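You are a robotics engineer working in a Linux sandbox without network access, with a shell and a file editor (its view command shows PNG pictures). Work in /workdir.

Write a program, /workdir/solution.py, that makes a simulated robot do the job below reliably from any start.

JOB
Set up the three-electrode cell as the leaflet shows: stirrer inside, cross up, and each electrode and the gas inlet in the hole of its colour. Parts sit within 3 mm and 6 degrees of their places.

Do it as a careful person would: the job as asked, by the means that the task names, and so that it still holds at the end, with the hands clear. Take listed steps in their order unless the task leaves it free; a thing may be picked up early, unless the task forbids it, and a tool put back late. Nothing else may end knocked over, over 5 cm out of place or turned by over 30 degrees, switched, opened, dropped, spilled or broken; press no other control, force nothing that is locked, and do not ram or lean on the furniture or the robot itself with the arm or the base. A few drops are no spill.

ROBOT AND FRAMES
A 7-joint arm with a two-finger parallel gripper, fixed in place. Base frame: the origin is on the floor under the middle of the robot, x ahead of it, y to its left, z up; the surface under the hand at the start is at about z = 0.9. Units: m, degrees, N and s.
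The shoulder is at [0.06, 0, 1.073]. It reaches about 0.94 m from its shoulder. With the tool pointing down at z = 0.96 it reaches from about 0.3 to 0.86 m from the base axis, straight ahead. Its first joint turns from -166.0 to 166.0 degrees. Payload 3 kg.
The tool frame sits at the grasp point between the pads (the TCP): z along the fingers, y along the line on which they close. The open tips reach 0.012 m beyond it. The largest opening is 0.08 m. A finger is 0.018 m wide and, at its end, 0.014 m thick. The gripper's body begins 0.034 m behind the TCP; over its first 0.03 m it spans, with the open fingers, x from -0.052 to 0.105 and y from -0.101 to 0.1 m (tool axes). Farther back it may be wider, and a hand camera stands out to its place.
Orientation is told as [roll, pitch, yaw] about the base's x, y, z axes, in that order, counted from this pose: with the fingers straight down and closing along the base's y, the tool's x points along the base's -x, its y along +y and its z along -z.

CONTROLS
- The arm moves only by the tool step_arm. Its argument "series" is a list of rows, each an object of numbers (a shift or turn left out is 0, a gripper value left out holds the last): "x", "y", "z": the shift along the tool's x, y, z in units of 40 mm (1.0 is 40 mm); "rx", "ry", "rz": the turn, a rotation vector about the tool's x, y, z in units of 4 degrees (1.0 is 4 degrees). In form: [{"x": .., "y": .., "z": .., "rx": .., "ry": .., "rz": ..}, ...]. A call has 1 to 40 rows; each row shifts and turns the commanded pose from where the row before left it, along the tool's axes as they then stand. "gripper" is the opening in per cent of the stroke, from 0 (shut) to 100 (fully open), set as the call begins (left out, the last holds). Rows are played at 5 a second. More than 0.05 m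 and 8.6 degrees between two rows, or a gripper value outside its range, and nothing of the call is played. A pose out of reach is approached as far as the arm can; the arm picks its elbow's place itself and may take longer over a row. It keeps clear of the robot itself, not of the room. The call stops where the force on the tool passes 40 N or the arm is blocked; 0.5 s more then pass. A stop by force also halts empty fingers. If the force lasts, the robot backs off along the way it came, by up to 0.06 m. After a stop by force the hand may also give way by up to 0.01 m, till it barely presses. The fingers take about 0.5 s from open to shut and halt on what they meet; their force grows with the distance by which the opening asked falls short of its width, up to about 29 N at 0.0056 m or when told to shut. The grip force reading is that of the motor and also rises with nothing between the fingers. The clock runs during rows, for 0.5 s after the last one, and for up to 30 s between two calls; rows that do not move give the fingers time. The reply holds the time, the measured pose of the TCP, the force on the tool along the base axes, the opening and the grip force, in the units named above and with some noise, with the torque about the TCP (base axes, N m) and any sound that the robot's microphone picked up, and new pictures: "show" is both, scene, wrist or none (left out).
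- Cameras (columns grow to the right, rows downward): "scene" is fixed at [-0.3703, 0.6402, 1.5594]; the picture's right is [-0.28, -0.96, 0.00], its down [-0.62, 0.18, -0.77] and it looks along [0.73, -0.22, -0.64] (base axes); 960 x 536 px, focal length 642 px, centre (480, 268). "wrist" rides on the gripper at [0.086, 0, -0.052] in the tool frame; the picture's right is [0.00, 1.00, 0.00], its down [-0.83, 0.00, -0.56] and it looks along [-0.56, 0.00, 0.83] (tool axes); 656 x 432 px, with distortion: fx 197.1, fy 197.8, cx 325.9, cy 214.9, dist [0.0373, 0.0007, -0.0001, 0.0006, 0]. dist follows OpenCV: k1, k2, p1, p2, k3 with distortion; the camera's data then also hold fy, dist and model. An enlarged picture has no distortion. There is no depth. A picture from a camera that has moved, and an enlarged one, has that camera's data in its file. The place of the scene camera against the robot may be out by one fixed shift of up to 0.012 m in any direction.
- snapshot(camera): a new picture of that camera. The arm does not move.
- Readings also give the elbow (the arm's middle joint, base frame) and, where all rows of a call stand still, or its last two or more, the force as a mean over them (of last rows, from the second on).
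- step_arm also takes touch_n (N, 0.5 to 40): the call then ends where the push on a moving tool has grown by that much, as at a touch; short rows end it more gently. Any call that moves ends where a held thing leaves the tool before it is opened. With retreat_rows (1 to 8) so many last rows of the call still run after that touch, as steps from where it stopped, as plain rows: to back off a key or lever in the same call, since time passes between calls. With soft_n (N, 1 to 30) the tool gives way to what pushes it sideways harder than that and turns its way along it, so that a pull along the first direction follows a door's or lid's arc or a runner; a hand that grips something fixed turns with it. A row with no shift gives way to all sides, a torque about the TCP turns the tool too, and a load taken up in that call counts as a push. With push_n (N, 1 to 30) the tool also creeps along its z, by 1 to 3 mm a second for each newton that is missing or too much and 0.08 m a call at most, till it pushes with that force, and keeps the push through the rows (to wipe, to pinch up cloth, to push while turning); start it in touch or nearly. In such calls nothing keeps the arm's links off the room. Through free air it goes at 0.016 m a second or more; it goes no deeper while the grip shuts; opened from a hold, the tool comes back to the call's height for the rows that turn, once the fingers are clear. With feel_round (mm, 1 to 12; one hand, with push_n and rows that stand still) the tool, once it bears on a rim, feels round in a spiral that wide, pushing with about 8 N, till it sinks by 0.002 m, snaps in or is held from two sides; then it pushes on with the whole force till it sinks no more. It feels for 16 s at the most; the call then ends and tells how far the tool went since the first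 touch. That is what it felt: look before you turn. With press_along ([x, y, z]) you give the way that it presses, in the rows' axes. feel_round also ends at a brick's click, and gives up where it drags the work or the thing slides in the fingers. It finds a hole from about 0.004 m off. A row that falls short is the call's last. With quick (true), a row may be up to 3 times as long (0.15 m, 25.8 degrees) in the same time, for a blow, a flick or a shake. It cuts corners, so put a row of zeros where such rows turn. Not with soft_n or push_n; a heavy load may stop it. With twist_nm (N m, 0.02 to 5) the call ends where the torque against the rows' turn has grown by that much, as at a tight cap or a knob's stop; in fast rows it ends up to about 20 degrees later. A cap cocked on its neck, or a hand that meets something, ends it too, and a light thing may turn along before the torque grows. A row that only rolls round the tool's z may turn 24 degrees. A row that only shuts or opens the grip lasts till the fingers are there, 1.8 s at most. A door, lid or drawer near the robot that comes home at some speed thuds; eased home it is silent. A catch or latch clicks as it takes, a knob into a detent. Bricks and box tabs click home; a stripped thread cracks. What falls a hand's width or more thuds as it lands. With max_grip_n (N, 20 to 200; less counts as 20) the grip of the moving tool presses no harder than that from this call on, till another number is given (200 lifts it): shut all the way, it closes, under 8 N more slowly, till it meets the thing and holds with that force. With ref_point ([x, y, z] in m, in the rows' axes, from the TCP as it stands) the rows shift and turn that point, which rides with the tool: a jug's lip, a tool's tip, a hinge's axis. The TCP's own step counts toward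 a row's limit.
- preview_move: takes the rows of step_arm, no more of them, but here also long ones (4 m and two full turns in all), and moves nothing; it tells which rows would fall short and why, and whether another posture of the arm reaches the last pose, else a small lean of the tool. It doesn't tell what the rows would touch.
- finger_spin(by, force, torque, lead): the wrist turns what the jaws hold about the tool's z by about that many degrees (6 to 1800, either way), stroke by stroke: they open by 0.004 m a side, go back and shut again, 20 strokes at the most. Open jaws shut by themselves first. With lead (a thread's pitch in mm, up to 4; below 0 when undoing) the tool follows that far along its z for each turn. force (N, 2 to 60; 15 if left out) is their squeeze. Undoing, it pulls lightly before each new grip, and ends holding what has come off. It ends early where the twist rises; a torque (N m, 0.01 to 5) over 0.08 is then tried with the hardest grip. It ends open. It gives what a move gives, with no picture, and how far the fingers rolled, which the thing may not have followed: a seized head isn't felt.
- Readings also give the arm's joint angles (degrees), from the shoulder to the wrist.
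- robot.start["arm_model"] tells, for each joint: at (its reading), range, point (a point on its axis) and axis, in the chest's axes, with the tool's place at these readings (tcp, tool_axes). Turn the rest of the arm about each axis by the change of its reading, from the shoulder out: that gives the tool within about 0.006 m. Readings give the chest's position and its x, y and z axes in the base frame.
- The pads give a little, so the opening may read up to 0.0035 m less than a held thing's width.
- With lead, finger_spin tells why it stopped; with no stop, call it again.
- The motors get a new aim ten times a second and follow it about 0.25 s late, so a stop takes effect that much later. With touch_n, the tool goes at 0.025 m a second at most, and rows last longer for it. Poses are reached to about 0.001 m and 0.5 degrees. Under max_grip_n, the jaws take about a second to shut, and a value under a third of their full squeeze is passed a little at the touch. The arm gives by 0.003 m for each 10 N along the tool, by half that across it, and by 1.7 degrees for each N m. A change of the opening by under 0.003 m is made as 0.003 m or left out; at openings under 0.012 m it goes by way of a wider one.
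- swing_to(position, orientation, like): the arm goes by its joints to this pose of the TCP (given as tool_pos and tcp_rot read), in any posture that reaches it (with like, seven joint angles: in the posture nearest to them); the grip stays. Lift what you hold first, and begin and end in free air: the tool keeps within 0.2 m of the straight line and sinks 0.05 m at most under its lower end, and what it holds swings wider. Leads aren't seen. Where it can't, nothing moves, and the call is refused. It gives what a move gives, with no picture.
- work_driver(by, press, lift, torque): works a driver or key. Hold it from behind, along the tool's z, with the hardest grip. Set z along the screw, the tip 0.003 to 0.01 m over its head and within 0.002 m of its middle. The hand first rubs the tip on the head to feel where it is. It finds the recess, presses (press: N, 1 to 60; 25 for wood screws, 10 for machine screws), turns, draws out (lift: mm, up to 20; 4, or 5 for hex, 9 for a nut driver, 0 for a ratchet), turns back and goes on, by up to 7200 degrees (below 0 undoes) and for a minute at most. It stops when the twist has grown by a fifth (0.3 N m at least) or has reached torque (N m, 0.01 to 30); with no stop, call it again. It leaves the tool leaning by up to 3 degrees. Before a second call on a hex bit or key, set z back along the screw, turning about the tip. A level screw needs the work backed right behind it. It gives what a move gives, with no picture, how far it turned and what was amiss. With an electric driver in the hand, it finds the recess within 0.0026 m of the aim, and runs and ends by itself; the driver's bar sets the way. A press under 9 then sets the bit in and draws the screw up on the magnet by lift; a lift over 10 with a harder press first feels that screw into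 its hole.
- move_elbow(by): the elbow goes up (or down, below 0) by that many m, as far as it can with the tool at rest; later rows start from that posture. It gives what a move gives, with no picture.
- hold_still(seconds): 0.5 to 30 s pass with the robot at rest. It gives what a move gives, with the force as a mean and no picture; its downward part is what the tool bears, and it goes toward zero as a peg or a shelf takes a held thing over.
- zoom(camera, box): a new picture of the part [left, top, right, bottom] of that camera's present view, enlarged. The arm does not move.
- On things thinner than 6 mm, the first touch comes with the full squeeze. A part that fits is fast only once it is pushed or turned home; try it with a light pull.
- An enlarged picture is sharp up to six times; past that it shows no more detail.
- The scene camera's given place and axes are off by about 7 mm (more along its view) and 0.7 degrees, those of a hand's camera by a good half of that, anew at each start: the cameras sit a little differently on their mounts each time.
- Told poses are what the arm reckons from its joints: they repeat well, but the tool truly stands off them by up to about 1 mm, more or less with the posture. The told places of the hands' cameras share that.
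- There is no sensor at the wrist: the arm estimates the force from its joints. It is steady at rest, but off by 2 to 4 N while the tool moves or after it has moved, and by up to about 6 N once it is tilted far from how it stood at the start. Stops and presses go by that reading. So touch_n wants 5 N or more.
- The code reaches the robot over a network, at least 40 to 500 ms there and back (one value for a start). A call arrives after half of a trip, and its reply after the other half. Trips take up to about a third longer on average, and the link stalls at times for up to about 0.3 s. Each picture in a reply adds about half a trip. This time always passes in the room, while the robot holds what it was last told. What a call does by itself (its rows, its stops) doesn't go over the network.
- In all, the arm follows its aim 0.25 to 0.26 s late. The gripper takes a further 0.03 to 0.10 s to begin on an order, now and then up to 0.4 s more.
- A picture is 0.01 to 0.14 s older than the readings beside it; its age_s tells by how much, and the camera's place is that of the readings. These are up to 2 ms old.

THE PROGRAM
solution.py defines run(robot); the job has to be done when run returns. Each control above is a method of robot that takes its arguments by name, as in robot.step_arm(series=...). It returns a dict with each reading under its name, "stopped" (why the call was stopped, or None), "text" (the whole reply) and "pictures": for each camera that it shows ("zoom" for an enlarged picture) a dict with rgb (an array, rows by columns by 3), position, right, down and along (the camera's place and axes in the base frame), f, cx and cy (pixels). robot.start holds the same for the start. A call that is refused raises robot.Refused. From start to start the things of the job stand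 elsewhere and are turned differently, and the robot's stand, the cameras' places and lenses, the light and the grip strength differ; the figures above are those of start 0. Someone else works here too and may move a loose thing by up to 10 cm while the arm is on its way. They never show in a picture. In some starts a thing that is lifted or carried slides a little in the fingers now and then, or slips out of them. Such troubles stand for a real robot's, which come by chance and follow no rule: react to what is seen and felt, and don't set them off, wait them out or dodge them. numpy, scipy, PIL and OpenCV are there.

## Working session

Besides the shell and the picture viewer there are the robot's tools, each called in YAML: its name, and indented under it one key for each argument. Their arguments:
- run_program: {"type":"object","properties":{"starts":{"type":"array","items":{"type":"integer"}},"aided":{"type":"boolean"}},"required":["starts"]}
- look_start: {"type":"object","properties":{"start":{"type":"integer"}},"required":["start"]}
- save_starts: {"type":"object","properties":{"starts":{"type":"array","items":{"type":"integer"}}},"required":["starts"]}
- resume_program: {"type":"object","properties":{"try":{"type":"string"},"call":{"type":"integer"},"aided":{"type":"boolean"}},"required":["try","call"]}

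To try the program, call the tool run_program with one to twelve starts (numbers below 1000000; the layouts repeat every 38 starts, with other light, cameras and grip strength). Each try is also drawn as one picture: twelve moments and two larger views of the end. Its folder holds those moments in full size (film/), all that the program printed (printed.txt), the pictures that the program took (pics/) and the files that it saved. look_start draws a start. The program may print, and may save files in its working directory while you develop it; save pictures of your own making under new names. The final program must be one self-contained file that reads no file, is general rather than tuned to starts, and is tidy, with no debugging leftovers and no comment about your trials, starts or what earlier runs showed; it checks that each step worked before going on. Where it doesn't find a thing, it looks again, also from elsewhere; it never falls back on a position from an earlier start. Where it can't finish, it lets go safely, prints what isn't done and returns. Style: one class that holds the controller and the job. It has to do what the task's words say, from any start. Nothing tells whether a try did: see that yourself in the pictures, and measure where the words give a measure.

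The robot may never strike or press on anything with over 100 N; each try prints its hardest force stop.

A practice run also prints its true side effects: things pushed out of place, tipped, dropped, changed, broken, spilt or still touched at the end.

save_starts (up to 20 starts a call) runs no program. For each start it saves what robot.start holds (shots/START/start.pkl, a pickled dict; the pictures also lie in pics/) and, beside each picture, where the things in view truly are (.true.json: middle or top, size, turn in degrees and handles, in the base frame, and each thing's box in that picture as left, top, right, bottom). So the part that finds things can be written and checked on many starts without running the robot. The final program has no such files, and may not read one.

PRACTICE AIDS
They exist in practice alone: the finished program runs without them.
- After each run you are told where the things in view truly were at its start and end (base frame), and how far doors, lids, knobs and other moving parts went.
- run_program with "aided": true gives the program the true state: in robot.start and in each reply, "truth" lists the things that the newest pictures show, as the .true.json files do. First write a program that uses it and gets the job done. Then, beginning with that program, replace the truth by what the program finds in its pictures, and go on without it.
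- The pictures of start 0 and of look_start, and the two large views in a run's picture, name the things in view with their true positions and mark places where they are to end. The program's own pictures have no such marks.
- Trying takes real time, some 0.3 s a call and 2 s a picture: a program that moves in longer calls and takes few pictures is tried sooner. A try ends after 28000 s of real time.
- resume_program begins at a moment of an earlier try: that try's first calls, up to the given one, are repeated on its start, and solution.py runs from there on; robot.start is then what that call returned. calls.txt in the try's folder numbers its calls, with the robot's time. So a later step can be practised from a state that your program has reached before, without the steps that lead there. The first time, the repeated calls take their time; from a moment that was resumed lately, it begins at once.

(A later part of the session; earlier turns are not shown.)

```bash
cd /workdir/dev; cat c_see.py
```

```text
    # ------------------------------------------------------------------ pictures

    def picture(self, low=(0, 0), high=(1, 1)):
        """An undistorted view of a part of the wrist camera's field, given in shares of it."""
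        size = np.array(self.lens["rgb"].shape[1::-1], float)
        box = [float(value) for value in (*(size * low), *(size * high))]
        return self.develop(self.robot.zoom(camera="wrist", box=box)["pictures"]["zoom"])

    def picture_of(self, pose, half, low, high):
        """An enlarged view that takes in a cylinder round the z axis of a pose."""
        points = np.concatenate([arc(half, z, count=12) for z in (low, high)])
        rays = apply(inv(self.tool @ self.mount) @ pose, points)
        rays = rays[:, :2] / np.maximum(rays[:, 2:], 1.0)
        rays *= 1 + self.lens["dist"][0] * np.minimum((rays ** 2).sum(1, keepdims=True), 4)
        pixels = rays * self.lens["f"] + (self.lens["cx"], self.lens["cy"])
        shares = np.clip(pixels / self.lens["rgb"].shape[1::-1], 0, 1)
        span = np.clip(1.08 * np.ptp(shares, axis=0).max(), 0.2, 1)
        corner = np.clip((shares.min(0) + shares.max(0) - span) / 2, 0, 1 - span)
        return self.picture(corner, corner + span)

    def develop(self, shot):
        """Turns a picture into a view, in whose colours the bench is about (1, 1, 1)."""
        rgb = cv2.GaussianBlur(np.asarray(shot["rgb"], np.float32), (0, 0), 0.8)
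        if self.white is None:
            grey = rgb.mean(2)
            self.white = np.median(rgb[grey >= np.percentile(grey, 60)], axis=0)
        rgb /= self.white
        rgb /= np.percentile(rgb.mean(2), 88)
        lens = np.array([[shot["f"], 0, shot["cx"] - 0.5], [0, shot["f"], shot["cy"] - 0.5], [0, 0, 1]])
        free = np.ones(rgb.shape[:2], np.float32)
        hand = apply(inv(self.mount), self.hand_points(self.gap))
        for point in hand[(hand[:, 2] > 25) & (norm(hand[:, :2], axis=1) < 3 * hand[:, 2])]:
            middle = (lens @ point / point[2])[:2].astype(int)
            cv2.circle(free, tuple(middle.tolist()), int(4.5 * shot["f"] / point[2]), 0, -1)
        return {"rgb": rgb, "free": free, "lens": lens, "tool": self.tool.copy()}

    def eye(self, view):
        return (view["tool"] @ self.mount)[:3, 3]

    def project(self, view, points, mount=None):
        camera = view["tool"] @ (self.mount if mount is None else mount)
        rays = (points - camera[:3, 3]) @ camera[:3, :3] @ view["lens"].T
        return rays[..., :2] / np.maximum(rays[..., 2:], 1.0)

    def top_view(self, view, z, middle, half, step=1.0):
        """The level z as seen from above (x to the right, y downward), and where it is in view."""
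        size = (int(2 * half / step) + 1,) * 2
        camera = view["tool"] @ self.mount
        corner = np.array([middle[0] - half, middle[1] - half, z]) - camera[:3, 3]
        warp = view["lens"] @ camera[:3, :3].T @ np.c_[(step, 0, 0), (0, step, 0), corner]
        shrink = step * view["lens"][0, 0] / norm(corner + (half, half, 0))
        source = cv2.GaussianBlur(view["rgb"], (0, 0), max(shrink / 2.5, 0.1))
        flags = cv2.WARP_INVERSE_MAP | cv2.INTER_LINEAR
        return (cv2.warpPerspective(source, warp, size, flags=flags, borderMode=cv2.BORDER_REPLICATE),
                cv2.warpPerspective(view["free"], warp, size, flags=flags) > 0.99)

    # ------------------------------------------------------------------ fitting shapes to edges

    @staticmethod
    def outlines(name, eye):
        """The outlines of a thing, in its own frame, as (kind, points[, which of them show])."""
        near = bearing(eye)

        def sides(kind, radius, low, high):
            swing = np.degrees(np.arccos(min(radius / max(norm(eye[:2]), 1e-6), 1.0)))
            right, left = radius * heading(near + swing), radius * heading(near - swing)
            return [(kind, line(right + (0, 0, low), right + (0, 0, high))),
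                    (kind, line(left + (0, 0, high), left + (0, 0, low)))]

        def through(points, radius, z):
            crossing = points + (eye - points) * (z - points[:, 2:]) / (eye[2] - points[:, 2:])
            return norm(crossing[:, :2], axis=1) < radius

        if name == "stand":
            floor, lip = arc(29.3, RING_FLOOR), arc(29.2, 41.7)
            found = [("light", floor, through(floor, 28.4, 41.7)),
                     ("light", lip, through(lip, 28.5, RING_FLOOR))]
            corners = np.array([(61.5, -57.5, 28), (61.5, 71.4, 28), (-61.5, 71.4, 28), (-61.5, -57.5, 28)])
            return found + [("dark", line(start, end, 28)[3:-3])
                            for start, end in zip(corners, np.roll(corners, -1, axis=0))
                            if np.cross(end - start, eye - start)[2] > 0]
        if name == "glass":
            return [("line", arc(29.1, 22.6)), ("line", arc(29.1, 40.8)),
                    ("either", arc(28.9, 59, near + 90, near + 270, count=24)),
                    ("either", arc(26.4, 59, near - 70, near + 70, count=20)),
                    ("either", arc(28.9, 1.6, near - 70, near + 70, count=20)), *sides("either", 28.7, 4, 56)]
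        if name == "lying glass":
            arcs = (("line", 29.1, 22.6, 0), ("line", 29.1, 40.8, 0),
                    ("either", 28.9, 1.4, 180 * (eye[2] < 0)), ("either", 28.9, 59.5, 180 * (eye[2] > 60)))
            return [*((kind, arc(radius, z, near + far - 70, near + far + 70, count=28))
                      for kind, radius, z, far in arcs), *sides("either", 28.9, 4, 56)]
        if name == "seated glass":
            return [("light", arc(29, 60, near + 75, near + 285))]
        if name == "stirrer":
            rib = (line((3.5, -1.5, 13), (9, -1.5, 13), 6), line((9, 1.5, 13), (3.5, 1.5, 13), 6))
            found = [("light", apply(frame(yaw=yaw), side)) for yaw in range(0, 360, 90) for side in rib]
            return found + [("light", arc(11, 8.3, near - 70, near + 70, count=14))]
        if name == "lid":
            return [(colour, arc(8.85, LID_TOP, middle=hole, count=32)) for colour, hole in HOLES.items()]
        colour = name.split()[-1]
        if name == colour:
            return [*sides(colour, 6, 2, 22), (colour, arc(6, 0.5, near - 70, near + 70, count=12)),
                    (colour, arc(6, 23, near + 105, near + 255, count=12))]
        found = []
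        for z, sense, face_shows in ((0.1, 1, eye[2] < 0), (23.9, -1, eye[2] > 24)):
            start, way = near + 180 * face_shows, sense * (-1 if face_shows else 1)
            found += [(colour, arc(5.5, z, first, first + 40, count=12)[::way])
                      for first in (start - 63, start + 23)]
        if name.startswith("lying"):
            found += sides(colour, 6, 2, 22) + sides("either", 3, -17, -2)
            found += sides("either", 1.5 if colour == "yellow" else 3, -41, -22)
        return found

    def edges(self, view, name, pose, mount, reach):
        """For points along a thing's outlines: the edge found across each, within reach of it."""
        eye = apply(inv(pose), (view["tool"] @ mount)[:3, 3])
        width = max(reach * view["lens"][0, 0] / norm(eye), 2.5)
        pitch = max(0.5, width / 16)
        steps = np.arange(-int(width / pitch) - 5, int(width / pitch) + 6) * pitch
        found = []
        for kind, points, *shows in self.outlines(name, eye):
            pixels = self.project(view, apply(pose, points), mount)
            along = np.gradient(pixels, axis=0)
            left = along[:, ::-1] * (1, -1) / (norm(along, axis=1, keepdims=True) + 1e-9)
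            grid = np.float32(pixels[:, None] + left[:, None] * steps[:, None])
            strip = cv2.remap(view["rgb"], grid[..., 0], grid[..., 1], cv2.INTER_LINEAR,
                              borderMode=cv2.BORDER_REPLICATE) @ np.array(MIXES[kind])
            strip = gaussian_filter1d(uniform_filter1d(strip, 3, axis=0), 0.8, axis=1)
            if kind == "line":
                strength = (strip[:, :-8] + strip[:, 8:]) / 2 - strip[:, 4:-4]
            else:
                strength = strip[:, 5:-3] - strip[:, 3:-5]
                strength = np.abs(strength) if kind == "either" else strength
            offsets = steps[4:-4]
            best = (strength / (1 + (offsets / width) ** 2))[:, 1:-1].argmax(1) + 1
            before, peak, after = (strength[np.arange(len(best)), best + k] for k in (-1, 0, 1))
            bend = np.minimum(before - 2 * peak + after, -1e-9)
            offset = offsets[best] + pitch * np.clip((before - after) / bend / 2, -1, 1)
            keep = ((pixels > 2) & (pixels < np.array(view["free"].shape[::-1]) - 3)).all(1)
            keep &= shows[0] if shows else True
            found.append(np.c_[points, left, pixels + left * offset[:, None], offset, peak > 0.004][keep])
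        return np.concatenate(found), width

    def share(self, view, name, pose, mount, within=0.32):
        """The share of a thing's outlines that lies on edges of a view."""
        marks, width = self.edges(view, name, pose, mount, 5 * within)
        hits = (np.abs(marks[:, 7]) < max(0.8, width / 5)) & (marks[:, 8] > 0)
        return hits.sum() / max(len(hits), 40)

    def fit(self, name, pose, views, spread, reach=4.0, pivot=None, mount_spread=(0,) * 6):
        """Moves a pose, by about spread along and round a pivot's axes, till the outlines lie on the edges.

        Returns the pose, the share of the outlines that found an edge in the poorest view, and the
        camera's mount, which moves too if it is given a spread.
        """
        pivot = frame(middle_of(name.split()[-1], pose)) if pivot is None else pivot
        local = inv(pivot) @ pose
        spread = np.array([*spread, *mount_spread], float)
        basis = np.diag(spread)[:, spread > 0]

        def moved(state):
            change = basis @ state
            return (pivot @ frame(change[:3], turn=change[3:6]) @ local,
                    self.mount @ frame(change[6:9], turn=change[9:]))

        def misses(state, marks):
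            now, mount = moved(state)
            return np.concatenate([((self.project(view, apply(now, m[:, :3]), mount) - m[:, 5:7])
                                    * m[:, 3:5]).sum(1) for view, m in zip(views, marks)])

        state, unit = np.zeros(basis.shape[1]), np.eye(basis.shape[1])
        for span in np.geomspace(reach, 0.6, 5):
            marks, widths = zip(*(self.edges(view, name, *moved(state), span) for view in views))
            sharp = np.concatenate([m[:, 8] for m in marks])
            scale = np.concatenate([np.full(len(m), width / 5) for m, width in zip(marks, widths)])
            miss = misses(state, marks)
            slopes = np.stack([(misses(state + 0.01 * d, marks) - miss) / 0.01 for d in unit], axis=1)
            step = np.zeros(len(state))
            for softness in (4, 2, 1, 1):
                weight = sharp / (1 + ((miss + slopes @ step) / scale / softness) ** 2) / (2 * scale) ** 2
                step = -np.linalg.solve(slopes.T @ (slopes * weight[:, None]) + unit,
                                        slopes.T @ (weight * miss) + state)
            state += step
        pose, mount = moved(state)
        return pose, min(self.share(view, name, pose, mount) for view in views), mount

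    # ------------------------------------------------------------------ searching pictures

    @staticmethod
    def peaks(score, middle, half, floor, apart):
        """Place and index of the best maxima of a map that is laid out like a top view."""
        score, step = np.array(score, np.float32), 2 * half / (len(score) - 1)
        for _ in range(24):
            _, highest, _, (column, row) = cv2.minMaxLoc(score)
            if highest < floor:
                return
            yield np.array([column, row]) * step + middle[:2] - half, (row, column)
            cv2.circle(score, (column, row), int(apart / step), -1.0, -1)

    def blobs(self, view, z, middle, half, colour):
        """Middle and long direction of each patch of a colour that is about the size of a cap or a ring."""
        rgb, seen = self.top_view(view, z, middle, half)
        hue, saturation, value = cv2.split(cv2.cvtColor(rgb, cv2.COLOR_RGB2HSV))
        mask = (np.abs((hue - HUES[colour] + 180) % 360 - 180) < (35 if colour == "green" else 18))
        vivid = (saturation > (0.48 if colour == "blue" else 0.36)) & (saturation * value > 0.09)
        mask &= seen & (vivid | (saturation * value > 0.17))
        _, labels, stats, middles = cv2.connectedComponentsWithStats(np.uint8(mask))
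        for label in 1 + np.flatnonzero((stats[1:, 4] > 50) & (stats[1:, 4] < 900)):
            offsets = (np.argwhere(labels == label)[:, ::-1] - middles[label]) @ (1, 1j)
            yield middles[label] + middle[:2] - half, np.angle((offsets ** 2).sum(), deg=True) / 2

    def edge_match(self, view, z, middle, half, kernels):
        """How well the edges in the level z match each kernel, which holds their doubled directions."""
        border = len(kernels[0]) // 2
        rgb, seen = self.top_view(view, z, middle, half + border)
        grey = cv2.GaussianBlur(rgb.mean(2), (0, 0), 0.6)
        gx, gy = (cv2.Sobel(grey, -1, *order, scale=1 / 8) for order in ((1, 0), (0, 1)))
        power, cosine, sine = (cv2.GaussianBlur(part, (0, 0), 1.0)
                               for part in (gx * gx + gy * gy, gx * gx - gy * gy, 2 * gx * gy))
        cosine, sine = (part * seen / (power + 0.005 ** 2) for part in (cosine, sine))
        return np.array([(cv2.filter2D(cosine, -1, kernel.real) + cv2.filter2D(sine, -1, kernel.imag))
                         / np.abs(kernel).sum() for kernel in kernels])[:, border:-border, border:-border]

    def guess_stand(self, view, z, middle, half):
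        """The stand shows as a dark square."""
        rgb, seen = self.top_view(view, z + PLATE_TOP, middle, half + 100, 2.0)
        dark = np.float32((rgb.mean(2) < 0.47) & seen)
        radius = np.hypot(*np.mgrid[-100:101:2, -100:101:2])
        plate, around = (radius > 37) & (radius < 55), (radius > 90) & (radius < 100)
        score = cv2.filter2D(dark, -1, plate / plate.sum() - 0.5 * around / around.sum())[50:-50, 50:-50]
        for place, (row, column) in self.peaks(cv2.GaussianBlur(score, (0, 0), 2), middle, half, 0.55, 50):
            rim = arc(73, 0)[:, :2]
            corners = dark[tuple(np.int32(rim[:, ::-1] / 2 + (row + 50, column + 50)).T)]
            yaw = np.angle((corners * (rim @ (1, 1j)) ** 4).sum(), deg=True) / 4 + 45
            for quarter in range(0, 360, 90):
                if "stand" not in self.poses or heading(yaw + quarter) @ self.poses["stand"][:3, 0] > 0.7:
                    yield frame((*place, z), yaw + quarter)

    def guess_glass(self, view, z, middle, half):
        """The glass shows as a stack of circles."""
        x, y = np.mgrid[-33:34, -33:34][::-1]
        score = 0.0
        for height, radius in ((0, 29), (22, 29), (40, 29), (60, 29), (60, 26.4)):
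            ring = np.exp(-(np.hypot(x, y) - radius) ** 2 / 2 + 2j * np.arctan2(y, x))
            score = score + self.edge_match(view, z + height, middle, half, [ring])[0] / 5
        for place, _ in self.peaks(score, middle, half, 0.22, 20):
            yield frame((*place, z))

    def guess_lying_glass(self, view, z, middle, half):
        """A lying glass looks different from place to place, so its outlines are matched tile by tile."""
        eye, yaws, count = self.eye(view), range(0, 180, 10), int(half / 50) + 1
        ticks, found = half * ((2 * np.arange(count) + 1) / count - 1), []
        for tile in middle[:2] + list(itertools.product(ticks, ticks)):
            if norm(tile - eye[:2]) < 1.5 * (eye[2] - z) and self.top_view(view, z + 29, tile, 50, 10)[1].any():
                kernels = np.zeros((len(yaws), 161, 161), complex)
                for kernel, yaw in zip(kernels, yaws):
                    pose = laid("glass", (*tile, z), yaw)
                    for _, points in self.outlines("lying glass", apply(inv(pose), eye)):
                        rays = apply(pose, points) - eye
                        flat = (eye + rays * (z + 29 - eye[2]) / rays[:, 2:])[:, :2] - tile
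                        cells = np.int32(np.clip(flat[:, ::-1] + 80.5, 0, 160))
                        kernel[tuple(cells.T)] = -np.exp(2j * np.angle(np.gradient(flat @ (1, 1j))))
                scores = self.edge_match(view, z + 29, tile, 50, kernels)
                for place, (row, column) in self.peaks(scores.max(0), tile, 50, 0.3, 6):
                    found.append((scores[:, row, column].max(), *place, yaws[scores[:, row, column].argmax()]))
        for (_, x, y, yaw), flip in itertools.product(sorted(found)[-40:], (0, 180)):
            yield laid("glass", (x, y, z), yaw + flip)

    def guess_stirrer(self, view, z, middle, half):
        """The stirrer shows as a light cross."""
        rgb, seen = self.top_view(view, z + 13, middle, half + 12, 0.75)
        grey, yaws, scores = rgb.mean(2), range(0, 90, 15), []
        x, y = 0.75 * np.mgrid[-16:17, -16:17][::-1]
        disc = np.float32(np.hypot(x, y) < 9.5)
        disc /= disc.sum()
        variance = cv2.filter2D(grey * grey, -1, disc) - cv2.filter2D(grey, -1, disc) ** 2
        for yaw in yaws:
            turned = (x + 1j * y) * np.exp(-1j * np.radians(yaw))
            cross = np.clip(2.5 - np.minimum(abs(turned.real), abs(turned.imag)), 0, 1.5)
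            cross -= (cross * disc).sum()
            scores.append(cv2.filter2D(grey, -1, cross * disc / np.sqrt((cross ** 2 * disc).sum())))
        score = (np.max(scores, axis=0) * seen / np.sqrt(np.abs(variance) + 0.02 ** 2))[16:-16, 16:-16]
        for place, (row, column) in self.peaks(np.float32(score), middle, half, 0.36, 5):
            yield frame((*place, z), yaws[np.argmax([s[row + 16, column + 16] for s in scores])])

    def guess_lid(self, view, z, middle, half):
        """The lid shows as coloured rings at the right distances from each other."""
        rings = [(complex(*HOLES[colour]), complex(*place)) for colour in HOLES
                 for place, _ in self.blobs(view, z + LID_TOP, middle, half + 28, colour)]
        found = []
        for (hole_a, ring_a), (hole_b, ring_b) in itertools.combinations(rings, 2):
            turn = (ring_a - ring_b) / (hole_a - hole_b) if hole_a != hole_b else 0
            origin = ring_a - turn * hole_a
            support = sum(abs(origin + turn * hole - ring) < 5 for hole, ring in rings)
            if 0.8 < abs(turn) < 1.25 and support >= 2 and all(abs(origin - old) > 10 for old in found):
                found.append(origin)
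                yield frame((origin.real, origin.imag, z), np.angle(turn, deg=True))

    def guesses(self, name, view, z, lying, middle, half):
        """Rough poses of a thing that stands or lies at the level z, within half of a middle."""
        if name not in HOLES:
            return list(getattr(self, f"guess_{'lying_' * lying}{name}")(view, z, middle, half))
        blobs = self.blobs(view, z + (6 if lying else 12), middle, half + 20, name)
        if lying:
            return [laid(name, (*place, z), yaw + turn) for place, yaw in blobs
                    for turn in (0, -8, 8, -16, 16, 180, 172, 188, 164, 196)]
        return [frame((*place, z)) for place, _ in blobs]

    def plausible(self, name, pose, view):
        """False for the leaflet's drawings, for hidden or empty places and for what would hang in the air."""
        place, eye = middle_of(name, pose), self.eye(view)
        if "leaflet" in self.poses:
            far, near = apply(inv(self.poses["leaflet"]), [place, eye])
            crossing = near + (far - near) * near[2] / (near[2] - far[2])
            if far[2] < 6 and abs(crossing[0]) < 210 and crossing[1] < 305:
                return False
        foot = place - (0, 0, half_height(name, pose))
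        if foot[2] < self.bench + 15:
            hiding = {"stand", "lid"} if name == "glass" else {"stand"} - {name}
            if self.distances(line(foot, eye, 80), set(self.poses) - hiding).min() == 0:
                return False
        elif name in self.handled and self.distances(foot[None], (name,))[0] > 6:
            return False
        if is_lying(pose) and self.distances(place[None], (name,))[0] == 0:
            return False
        return (norm(place[:2] - SHOULDER[:2]) < 1020
                and all(other != name or norm(place - empty) > 15 for other, empty in self.phantoms))

    def best_fit(self, name, candidates):
        """Of pairs of a view and a rough pose, the pose that fits its view best, or None.

        A stirrer that fits poorly may lie on the lid's rest, or lean on its edge.
        """
        fits = []
        for view, guess in candidates:
            if self.plausible(name, guess, view):
                turns = name in ("stand", "stirrer") or is_lying(guess)
                spread = (6, 6, 4, 4, 4, 10) if name == "lid" else (6, 6, 0, 0, 0, 10 * turns)
                for reach in (3, 9) if name == "stand" else (3,):
                    pose, share, _ = self.fit(shape_of(name, guess), guess, [view], spread, reach)
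                    fits.append((share, pose, view))
        fits.sort(key=lambda fit: -fit[0])
        if name == "stirrer" and fits and fits[0][0] < 0.85:
            for (_, pose, view), way in itertools.product(fits[:4], range(0, 361, 60)):
                if pose[2, 3] < self.bench + 15:
                    guess = tipped(name, pose, 22 * (way > 0), way)
                    pose, share, _ = self.fit(name, guess, [view], (6, 6, 4, 8, 8, 10), 3)
                    fits.append((share - 0.06, pose, view))
        share, pose, _ = max(fits, key=lambda fit: fit[0], default=(0, None, None))
        return pose if share > LEAST_SHARE[name] else None

    def spot(self, name, views, levels, middle, half):
        """The pose of a thing, on one of the levels, in whichever of the views shows it best; or None."""
        candidates = [(view, guess) for view in views for height, lying in levels
                      for guess in self.guesses(name, view, self.bench + height, lying, middle, half)]
        return self.best_fit(name, candidates)

    def follow(self, name, views, half):
        """The pose of a known thing if the views show it within half of where it was, else None."""
        old = self.poses[name]
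        middle = middle_of(name, old)
        z = middle[2] - half_height(name, old)
        near = [(view, guess) for view in views * (name != "stand")
                for guess in self.guesses(name, view, z, is_lying(old), middle, half)]
        return self.best_fit(name, [(view, old) for view in views] + near)

    def find_rest(self, views, middle):
        """Takes the pose and size of the lid's rest, a low grey plate, from the views if they show it."""
        grey = np.zeros((441, 441), np.uint8)
        for view in views:
            rgb, seen = self.top_view(view, self.bench + LID_REST_TOP, middle, 440, 2.0)
            grey |= seen & (np.abs(rgb.mean(2) - 0.55) < 0.13)
        grey = cv2.morphologyEx(grey, cv2.MORPH_OPEN, np.ones((7, 7), np.uint8))
        for contour in cv2.findContours(grey, cv2.RETR_EXTERNAL, cv2.CHAIN_APPROX_SIMPLE)[0]:
            place, size, yaw = cv2.minAreaRect(np.float32(2 * contour + middle[:2] - 440))
            pose = frame((*place, self.bench), yaw)
            if (np.abs(np.sort(size) - LID_REST_SIZE).max() < 12 and cv2.contourArea(contour) > 1500
                    and self.distances(pose[None, :3, 3], STEPS)[0] > 30):
                self.rest = pose, np.array(size)

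    def find_leaflet(self, view, middle):
        """Takes the leaflet's pose from where its print matches the view best; returns whether it matches."""
        shades = np.array([[float(digit) for digit in row] for row in LEAFLET_PRINT]).ravel()
        x, y = np.meshgrid(np.arange(-200, 201, 20), np.arange(290, 0, -20))
        face = apply(frame(turn=(LEAFLET_LEAN, 0, 0)), np.c_[x.ravel(), y.ravel(), 0 * x.ravel()]) + (-2, 2.5, 0)
        grey = cv2.GaussianBlur(view["rgb"].mean(2), (0, 0), 3)
        layers = np.dstack([grey, view["free"]])

        def match(places, yaw):
            feet = np.c_[places, np.full(len(places), self.bench)]
            pixels = np.float32(self.project(view, apply(frame(yaw=yaw), face) + feet[:, None]))
            seen, weight = cv2.split(cv2.remap(layers, pixels[..., 0], pixels[..., 1], cv2.INTER_LINEAR))
            total = weight.sum(1, keepdims=True) + 1e-6
            a, b = (part - (part * weight).sum(1, keepdims=True) / total for part in (seen, shades))
            alike = (a * b * weight).sum(1) / np.sqrt((a * a * weight).sum(1) * (b * b * weight).sum(1) + 1e-6)
            return alike * np.minimum(total[:, 0] / 180, 1)

        places = middle[:2] + np.mgrid[-330:331:15, -330:331:15].reshape(2, -1).T
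        yaws = bearing(middle - SHOULDER) - 90 + np.arange(-70, 71, 5)
        scores = np.array([match(places, yaw) for yaw in yaws])
        row, column = np.unravel_index(scores.argmax(), scores.shape)
        first = np.array([*places[column], yaws[row]])
        result = minimize(lambda v: -match(v[None, :2], v[2])[0], first, method="Nelder-Mead",
                          options={"initial_simplex": first + np.r_[np.zeros((1, 3)), np.diag((8, 8, 3))],
                                   "xatol": 0.3})
        if -result.fun <= 0.65:
            return False
        self.poses["leaflet"] = frame((*result.x[:2], self.bench), result.x[2]) @ frame(turn=(LEAFLET_LEAN, 0, 0))
        return True
```

```bash
cd /workdir/dev; sed -n 1,330p e_job.py
```

```text
    # ------------------------------------------------------------------ looking

    def aimed(self, eye, yaw, pitch):
        """The tool's pose that puts the camera at eye."""
        tool = frame(eye, yaw) @ frame(turn=(0, pitch, 0)) @ FINGERS_DOWN
        return tool @ frame(-self.mount[:3, 3])

    def go_to_see(self, point, distance, slant=30.0, rolls=(0, 45, -45, 90, -85, 135, 180)):
        """Takes the camera to where it sees a point from about this distance and slant; returns whether it can."""
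        azimuth = bearing(point - SHOULDER)
        for further, flatter in ((0, 0), (40, 0), (40, 12), (100, 12), (130, 25), (200, 25)):
            for roll in rolls:
                yaw, angle = azimuth + roll, np.radians(slant + flatter)
                ray = heading(yaw) * np.sin(angle) - (0, 0, np.cos(angle))
                eye = point - ray * (distance + further)
                tool = self.aimed(eye, yaw, min(0.0, 36 - slant - flatter))
                if (self.in_reach(tool) and self.room(tool, self.gap) > 15
                        and self.distances(line(eye, point - 45 * ray, 30), ("glass",)).min() > 5):
                    self.travel(tool)
                    return True
        return False

    def overlook(self, azimuth, radius, pitch):
        """Takes the camera high over the bench."""
        eye = (SHOULDER + radius * heading(azimuth)) * (1, 1, 0) + (0, 0, self.bench + 430)
        self.travel(self.aimed(eye, azimuth, pitch))

    def find_stand(self):
        """Finds the leaflet and the stand, starting where the scene camera looks; returns the view of them."""
        scene = self.robot.start["pictures"]["scene"]
        eye, ray = 1000 * np.array(scene["position"]), np.array(scene["along"])
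        azimuth = bearing(eye + ray * (self.bench - eye[2]) / ray[2] - SHOULDER)
        self.poses.pop("stand", None)
        for aside, radius in itertools.islice(self.lookouts, len(LOOKOUTS)):
            self.overlook(azimuth + aside, radius, -10)
            view, middle = self.picture(), SHOULDER + 650 * heading(azimuth + aside)
            if self.find_leaflet(view, middle):
                stand = self.spot("stand", [view], LEVELS["stand"], middle, 400)
                if stand is not None:
                    self.poses["stand"] = stand
                    return view
        raise RuntimeError("the stand and the leaflet were not found")

    def vantages(self, point):
        """Poses of the tool that show a point from all round, each moved as little as reach and room ask."""
        azimuth = bearing(point - SHOULDER)
        changes = itertools.product((0, 30, 60, 90, 130, -30, -60), (0, 30, 60), (0, 12, 24, 36, -12, -24))
        changes = sorted(changes, key=lambda change: np.abs(change).sum())
        for roll, pitch, aside, height in ((-60, 15, 0, 180), (0, 0, 90, 170), (0, 0, -90, 170),
                                           (0, -20, 0, 140), (90, 0, 0, 140), (180, 12, 0, 150)):
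            for back, up, lean in changes:
                pivot = frame(point - back * heading(azimuth), azimuth) @ frame(turn=(0, -lean, 0))
                tool = pivot @ frame(yaw=roll) @ frame(turn=(0, pitch, 0)) @ frame((0, aside, height + up))
                tool = tool @ FINGERS_DOWN
                ray = apply(inv(tool @ self.mount), point)
                if ray[2] > 0.8 * norm(ray) and self.in_reach(tool) and self.room(tool, self.gap) > 15:
                    yield tool
                    break

    def calibrate(self):
        """Works out how the camera really sits on the hand, from views of the stand all round."""
        stand, views = self.poses["stand"], []
        for tool in self.vantages(apply(stand, (0, 0, RING_FLOOR))):
            self.travel(tool)
            views.append(self.picture_of(stand, 85, 0, 40))
        if len(views) < 4:
            raise RuntimeError("there is no room to look at the stand")
        fits, ring, plate = [], np.eye(4), frame((0, SOLIDS["stand"][0][3], 0))
        for _ in range(2):
            for quarter, pivot in [(0, ring), *itertools.product((90, 180, 270), (ring, plate))]:
                pose, _, mount = self.fit("stand", stand @ pivot @ frame(yaw=quarter) @ inv(pivot), views,
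                                          (8, 8, 0.5, 0, 0, 3), 12, mount_spread=(4, 4, 5, 0.4, 0.4, 0.4))
                fits.append(([self.share(view, "stand", pose, mount, 1.0) for view in views], pose, mount))
            shares, stand, mount = max(fits, key=lambda fit: sum(fit[0]))
        if min(shares) < 0.5 or np.mean(shares) < 0.78:
            raise RuntimeError("the views of the stand do not agree")
        self.poses["stand"], self.mount, self.bench, self.calibrated = stand, mount, stand[2, 3], True

    def survey(self, needed):
        """Brings all poses up to date; looks from more places till the stand and a part are found."""
        azimuth = bearing(self.poses["stand"][:3, 3] - SHOULDER)
        missing = [name for name in ("stand", *STEPS) if name not in self.done and name != self.held]
        self.overview = []
        for aside, radius, pitch in ((0, 480, 3), (24, 500, 3), (-24, 500, 3), (8, 400, 15)):
            self.overlook(azimuth + aside, radius, pitch)
            views = [self.picture(corner, np.add(corner, 0.4))
                     for corner in itertools.product((0.14, 0.46), (0, 0.28))]
            middle = SHOULDER + 640 * heading(azimuth + aside)
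            self.overview += views
            for name in list(missing):
                pose = self.follow(name, views, 12) if name in self.poses else None
                if pose is None:
                    levels = LEVELS[name] if name in self.handled else LEVELS[name][:1]
                    pose = self.spot(name, views, levels, middle, 440)
                if pose is not None:
                    self.update(name, pose)
                    missing.remove(name)
            self.place_holder()
            self.find_rest(views, middle)
            self.feet += [pose[:2, 3] for pose in self.poses.values()]
            if "stand" not in missing and needed not in missing:
                return
        self.phantoms = []
        raise RuntimeError(f"the {TITLES['stand' if 'stand' in missing else needed]} was not found")

    def update(self, name, pose):
        """Takes a new pose for a thing; what sits on the stand goes along with it."""
        if name == "stand":
            for part in self.done:
                self.poses[part] = pose @ inv(self.poses[name]) @ self.poses[part]
        self.poses[name] = pose

    def place_holder(self):
        """The holder stands under the row of electrodes that are still in it."""
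        slots = {"blue": -60, "green": -20, "yellow": 20, "red": 60}
        known = [(slot, self.poses[name][:3, 3]) for name, slot in slots.items() if name in self.poses
                 and name not in self.handled]
        if len(known) > 1 or known and "holder" in self.poses:
            (first, start), (_, end) = known[0], known[-1]
            yaw = bearing(end - start if len(known) > 1 else self.poses["holder"][:3, 0])
            self.poses["holder"] = frame((*start[:2], self.bench), yaw) @ frame((-first, 0, 0))

    def close_view(self, name, pose, margin):
        wide, _, radius, _, _, high = SOLIDS[name][0]
        return self.picture_of(pose, 1.3 * wide + radius + margin, -18 * (name == self.held), high)

    def recheck(self, name, spread, margin=6.0):
        """Measures anew a thing that is in view from here."""
        view = self.close_view(name, self.poses[name], margin)
        fits = [self.fit(name, self.poses[name], [view], spread, reach) for reach in (3, 8)]
        pose, share, _ = max(fits, key=lambda fit: fit[1])
        if share < 0.27:
            raise RuntimeError(f"the {TITLES[name]} is not where it was")
        self.update(name, pose)

    # ------------------------------------------------------------------ choosing grips

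    def place_of(self, name):
        """Where a part belongs."""
        if name in HOLES:
            return self.poses["lid"] @ frame((*HOLES[name], LID_TOP))
        height = {"glass": 0, "stirrer": GLASS_FLOOR, "lid": LID_SEAT - RING_FLOOR}[name]
        return self.poses["stand"] @ frame((0, 0, RING_FLOOR + height))

    def placings(self, name, in_hand, places):
        """Those of the places that the hand can bring a part to, as (merit, place), the best first.

        A grip that is still to be made has to leave more room than one that has been made.
        """
        options, known = [], self.poses.pop(name, None)
        near = ("lid", "holder") if name in HOLES else ("glass",) * (name == "stirrer")
        for place in places:
            tool = place @ inv(in_hand)
            if self.in_reach(tool) and self.in_reach(shifted(tool, (0, 0, GRIPS[name][4] + 22))):
                room = self.room(tool, GRIPS[name][3], near)
                if room > (0.5 if in_hand is self.in_hand else 2.0):
                    options.append((min(room, 15) - abs(self.roll(tool) - 20) / 400, place))
        if known is not None:
            self.poses[name] = known
        return sorted(options, key=lambda option: -option[0])

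    def seatings(self, name, in_hand):
        """The placings that bring a part to where it belongs; the stirrer is let go above its place."""
        if 180 - lean_of(in_hand) > SLANTS[name][1]:
            return []
        place = shifted(self.place_of(name), (0, 0, STIRRER_FALL * (name == "stirrer")))
        yaws = range(0, 360, {"stirrer": 90, "lid": 360}.get(name, 5))
        return self.placings(name, in_hand, [place @ frame(yaw=yaw) for yaw in yaws])

    def floor_under(self, name, pose):
        return max(apply(pose, self.thing_points(name))[:, 2].min(), self.bench)

    def grips(self, name, pose, slant):
        """The grips at a slant to the part's axis that there is room for, as (merit, grip, opening).

        A grip is the tool's pose in the part's frame.
        """
        tips, width, opening, _, entry = GRIPS[name]
        yaws, lying, leaning = range(0, 360, 10), is_lying(pose), is_leaning(name, pose)
        if name == "stirrer":
            tips, opening, yaws = (1.5, 40, yaws) if slant else (tips, opening, range(45, 360, 90))
        if name == "lid":
            yaws = [yaw for yaw in range(0, 360, 5) if 44 < yaw % 180 < 136]
        if leaning:
            yaws = [yaw for yaw in yaws if abs(pose[2, :3] @ heading(yaw + 90)) < 0.06]
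        floor = self.floor_under(name, pose) if lying else self.bench + LID_REST_TOP * leaning
        asides = (0, 3, -3) if name in HOLES else (0,)
        for pitch, yaw, aside in itertools.product({slant, -slant}, (0, 180) if lying else yaws, asides):
            pads = frame((0, 0, tips + 9 * abs(heading(slant)).sum()), yaw) @ frame(turn=(0, pitch, 0))
            tool = pose @ pads @ frame((aside, 0, 3)) @ FINGERS_DOWN
            lowest = apply(tool, [(-9, 0, 12), (9, 0, 12)])[:, 2].min()
            tool = shifted(tool, (0, 0, max(floor + 1.5 - lowest, 0)))
            way = [tool @ frame((0, 0, -back)) for back in (0, 25, HOVER)]
            lifted = shifted(tool, (0, 0, entry + 25 if name in HOLES and not lying else 15))
            if tool[2, 2] < -0.5 and all(self.in_reach(stop) for stop in (*way, lifted)):
                near = (name, "holder") if name in HOLES and not lying else (name,)
                room = min(self.room(stop, opening, near) for stop in way)
                sweep = np.concatenate([self.hand_points(opening), self.hand_points(width)])
                if room > 2.5 and self.off_rest(apply(tool, sweep)) > 2:
                    yield min(room, 20) - abs(self.roll(tool) - 10) / 60 - abs(aside) / 3, inv(pose) @ tool, opening

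    def choose_grip(self, name, pose):
        """The best grip and its opening, and whether the part can go to its place in it; or None."""
        fallback, slants = None, [slant for slant in (0, 10, 20, 30, 38, 45, 52) if slant <= SLANTS[name][0]]
        for slant in (45, 40, 50, 35, 55, 70, 90, 110) if is_lying(pose) else slants:
            options, seatings = [], {}
            for merit, grip, opening in self.grips(name, pose, slant):
                kind = round(grip[2, 0], 1), round(inv(grip)[0, 3]), round(bearing(grip[:3, 1])) * (name == "lid")
                if kind not in seatings:
                    seatings[kind] = self.seatings(name, inv(grip))[:1]
                options.append((bool(seatings[kind]), merit + sum(m for m, _ in seatings[kind]), grip, opening))
            if options:
                direct, _, grip, opening = max(options, key=lambda option: option[:2])
                if direct:
                    return grip, opening, True
                fallback = fallback or (grip, opening, False)
        return fallback

    def choose_touch(self, name, pose, spot, place, gap):
        """How best to set one finger tip down at a spot and take a part along to a place, as a grip; or None."""
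        in_glass = name == "stirrer" and self.is_home(name)
        near = (name, "glass", "stand") if in_glass else (name,)
        ends = [shifted(pose, share * (place - pose)[:3, 3]) for share in (0, 0.25, 0.5, 0.75)] + [place]
        nears = [() if is_lying(pose) else near] + [near] * 6
        best, best_room = None, 0.6
        for slant in (0,) if in_glass else (0, 15, 30, 45, 50, 55):
            for pitch, yaw, side, lead in itertools.product({slant, -slant}, range(0, 360, 4), (1, -1), (-4, 0, 4)):
                tip = np.array([-9 * np.sign(pitch), side * (gap / 2 + 7 + lead), 12])
                grip = inv(pose) @ frame(spot, yaw) @ frame(turn=(0, pitch, 0)) @ FINGERS_DOWN @ frame(-tip)
                way = [end @ grip for end in ends] + [end @ grip @ frame((0, 0, -HOVER)) for end in (pose, place)]
                rooms = (self.room(tool, gap, skip) if self.in_reach(tool) else 0 for tool, skip in zip(way, nears))
                rooms = list(itertools.takewhile(lambda room: room > 1, rooms))
                if len(rooms) == len(way):
                    if in_glass:
                        finger = apply(inv(place) @ pose @ grip, (self.finger + (0, gap / 2, 0)) * (1, side, 1))
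                        rooms.append(26.4 - norm(finger[:, :2], axis=1).max())
                    if min(*rooms, 15) - abs(lead) / 10 > best_room:
                        best, best_room = grip, min(*rooms, 15) - abs(lead) / 10
            if best_room > 4:
                break
        return best

    def strokes(self, name, pose):
        """Ways to move a part with a finger tip, as (spot, shift): from its top, or from beside one that rolls."""
        middle, (_, _, radius, _, _, high) = middle_of(name, pose), SOLIDS[name][0]
        if not is_lying(pose):
            return [(middle + (0, 0, high / 2 - 1.5), length * heading(angle))
                    for length in (45, 80) for angle in range(0, 360, 30) if name in ("stirrer", "lid")]
        floor = self.floor_under(name, pose) + 3.5
        low, top = min(solid[4] for solid in SOLIDS[name]), max(solid[5] for solid in SOLIDS[name])
        spots = apply(pose, [(0, 0, top + 14), (0, 0, low - 14),
                             (0, radius + 16, high / 2), (0, -radius - 16, high / 2)])
        return [(np.array([*spot[:2], floor]), length * heading(bearing(middle - spot) + turn))
                for spot in spots for turn in (0, -35, 35) for length in (55, 95)]

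    def choose_stroke(self, name, pose):
        """For a part that can't be gripped where it is: a touch, its opening and a freer place; or None."""
        points, options = apply(pose, self.thing_points(name)), []
        for spot, shift in self.strokes(name, pose):
            way = [points + share * shift for share in (0, 0.3, 0.6, 1)]
            first, *later = (min(self.distances(moved, (name,)).min(), self.off_rest(moved)) for moved in way)
            outward = norm((pose[:3, 3] + shift - SHOULDER)[:2])
            if min(later) > min(first, 3) and self.distances(spot[None] + (0, 0, 8), (name,))[0] > 6:
                merit = min(later[-1], 100) - max(outward - 780, 520 - outward, 0)
                options.append((merit, spot, shifted(pose, shift)))
        for _, spot, place in sorted(options, key=lambda option: -option[0])[:10]:
            touch = self.choose_touch(name, pose, spot, place, 80)
            if touch is not None:
                return touch, 80, place
        return None

    def choose_hold(self, name):
        """How to take hold of a part: a grip and its opening, and the place to draw it to if it is only a touch."""
        grip = self.choose_grip(name, self.poses[name])
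        return (*grip[:2], None) if grip else self.choose_stroke(name, self.poses[name])

    def free_spots(self):
        """Bare spots of the bench among the things on it, with room and within easy reach; the best first."""
        hull = cv2.convexHull(np.float32(self.feet))
        spots = np.array([(*(SHOULDER + radius * heading(azimuth))[:2], self.bench)
                          for radius in range(440, 761, 40) for azimuth in range(-160, 160, 4)])
        inside = np.array([cv2.pointPolygonTest(hull, tuple(spot[:2]), True) for spot in spots])
        seen, dark = np.zeros((2, len(spots)), bool)
        cells = tuple(np.int32((spots[:, 1::-1] + 1000) / 4).T)
        for view in self.overview:
            rgb, shown = self.top_view(view, self.bench, (0, 0), 1000, 4.0)
            seen |= shown[cells]
            dark |= cv2.dilate(np.uint8(shown & (rgb.mean(2) < 0.68)), np.ones((21, 21), np.uint8))[cells] > 0
        merit = (np.minimum(self.distances(spots + (0, 0, 20)), 130) + np.minimum(inside, 0) / 3
                 - norm(spots - self.tool[:3, 3], axis=1) / 15 + 100 * (seen & ~dark))
        return [spots[k] for k in np.argsort(-merit) if inside[k] > -120][:16]

    def resting_places(self):
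        """Places to set the held part down, from which it is a grip nearer to its own; the best first."""
        name, spots = self.held, self.free_spots()
        attitudes = [np.eye(4)] * (name not in HOLES)
        if name in HOLES or is_lying(self.picked_from):
            closing = bearing(inv(self.in_hand)[:3, 1])
            attitudes += [frame(turn=(0, 90, 0)) @ frame(yaw=side - closing) for side in (90, -90)]
        for attitude, spot in itertools.product(attitudes, spots):
            attitude = shifted(attitude, (0, 0, -apply(attitude, self.thing_points(name))[:, 2].min()))
            turns = [frame(spot, yaw) @ attitude for yaw in range(0, 360, 30)]
            for _, place in self.placings(name, self.in_hand, turns)[:4]:
                choice = self.choose_grip(name, place)
                if choice and (choice[2] or is_lying(place) and lean_of(choice[0]) > 124):
                    yield place

    # ------------------------------------------------------------------ the steps

    def hover_over(self, name, aside):
        """Goes to where the fingers point at a part, or aside of there; returns the choice of hold."""
        choice = self.choose_hold(name)
        if choice is None:
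            if aside and self.go_to_see(middle_of(name, self.poses[name]), 170):
                return None
            if aside:
                self.forget(name)
            raise RuntimeError(f"there is no room to grip the {TITLES[name]}")
        hover = self.poses[name] @ choice[0] @ frame((0, 0, -HOVER))
        inward = -heading(bearing(hover[:3, 3] - SHOULDER))
        stops = [shifted(hover @ frame((0, side, -back)), inward * pull)
                 for pull in (0, 50) for back in (20, 60) for side in (75, -75)] * aside
        self.travel(max(filter(self.in_reach, stops), key=lambda tool: min(self.room(tool, 80), 25), default=hover))
        return choice

    def measure(self, name):
        """Measures a part from two places and ends above it; returns the choice of hold."""
        views, sightings = [], []
        for aside, margin in ((True, 25), (False, 8)):
            choice = self.hover_over(name, aside)
```

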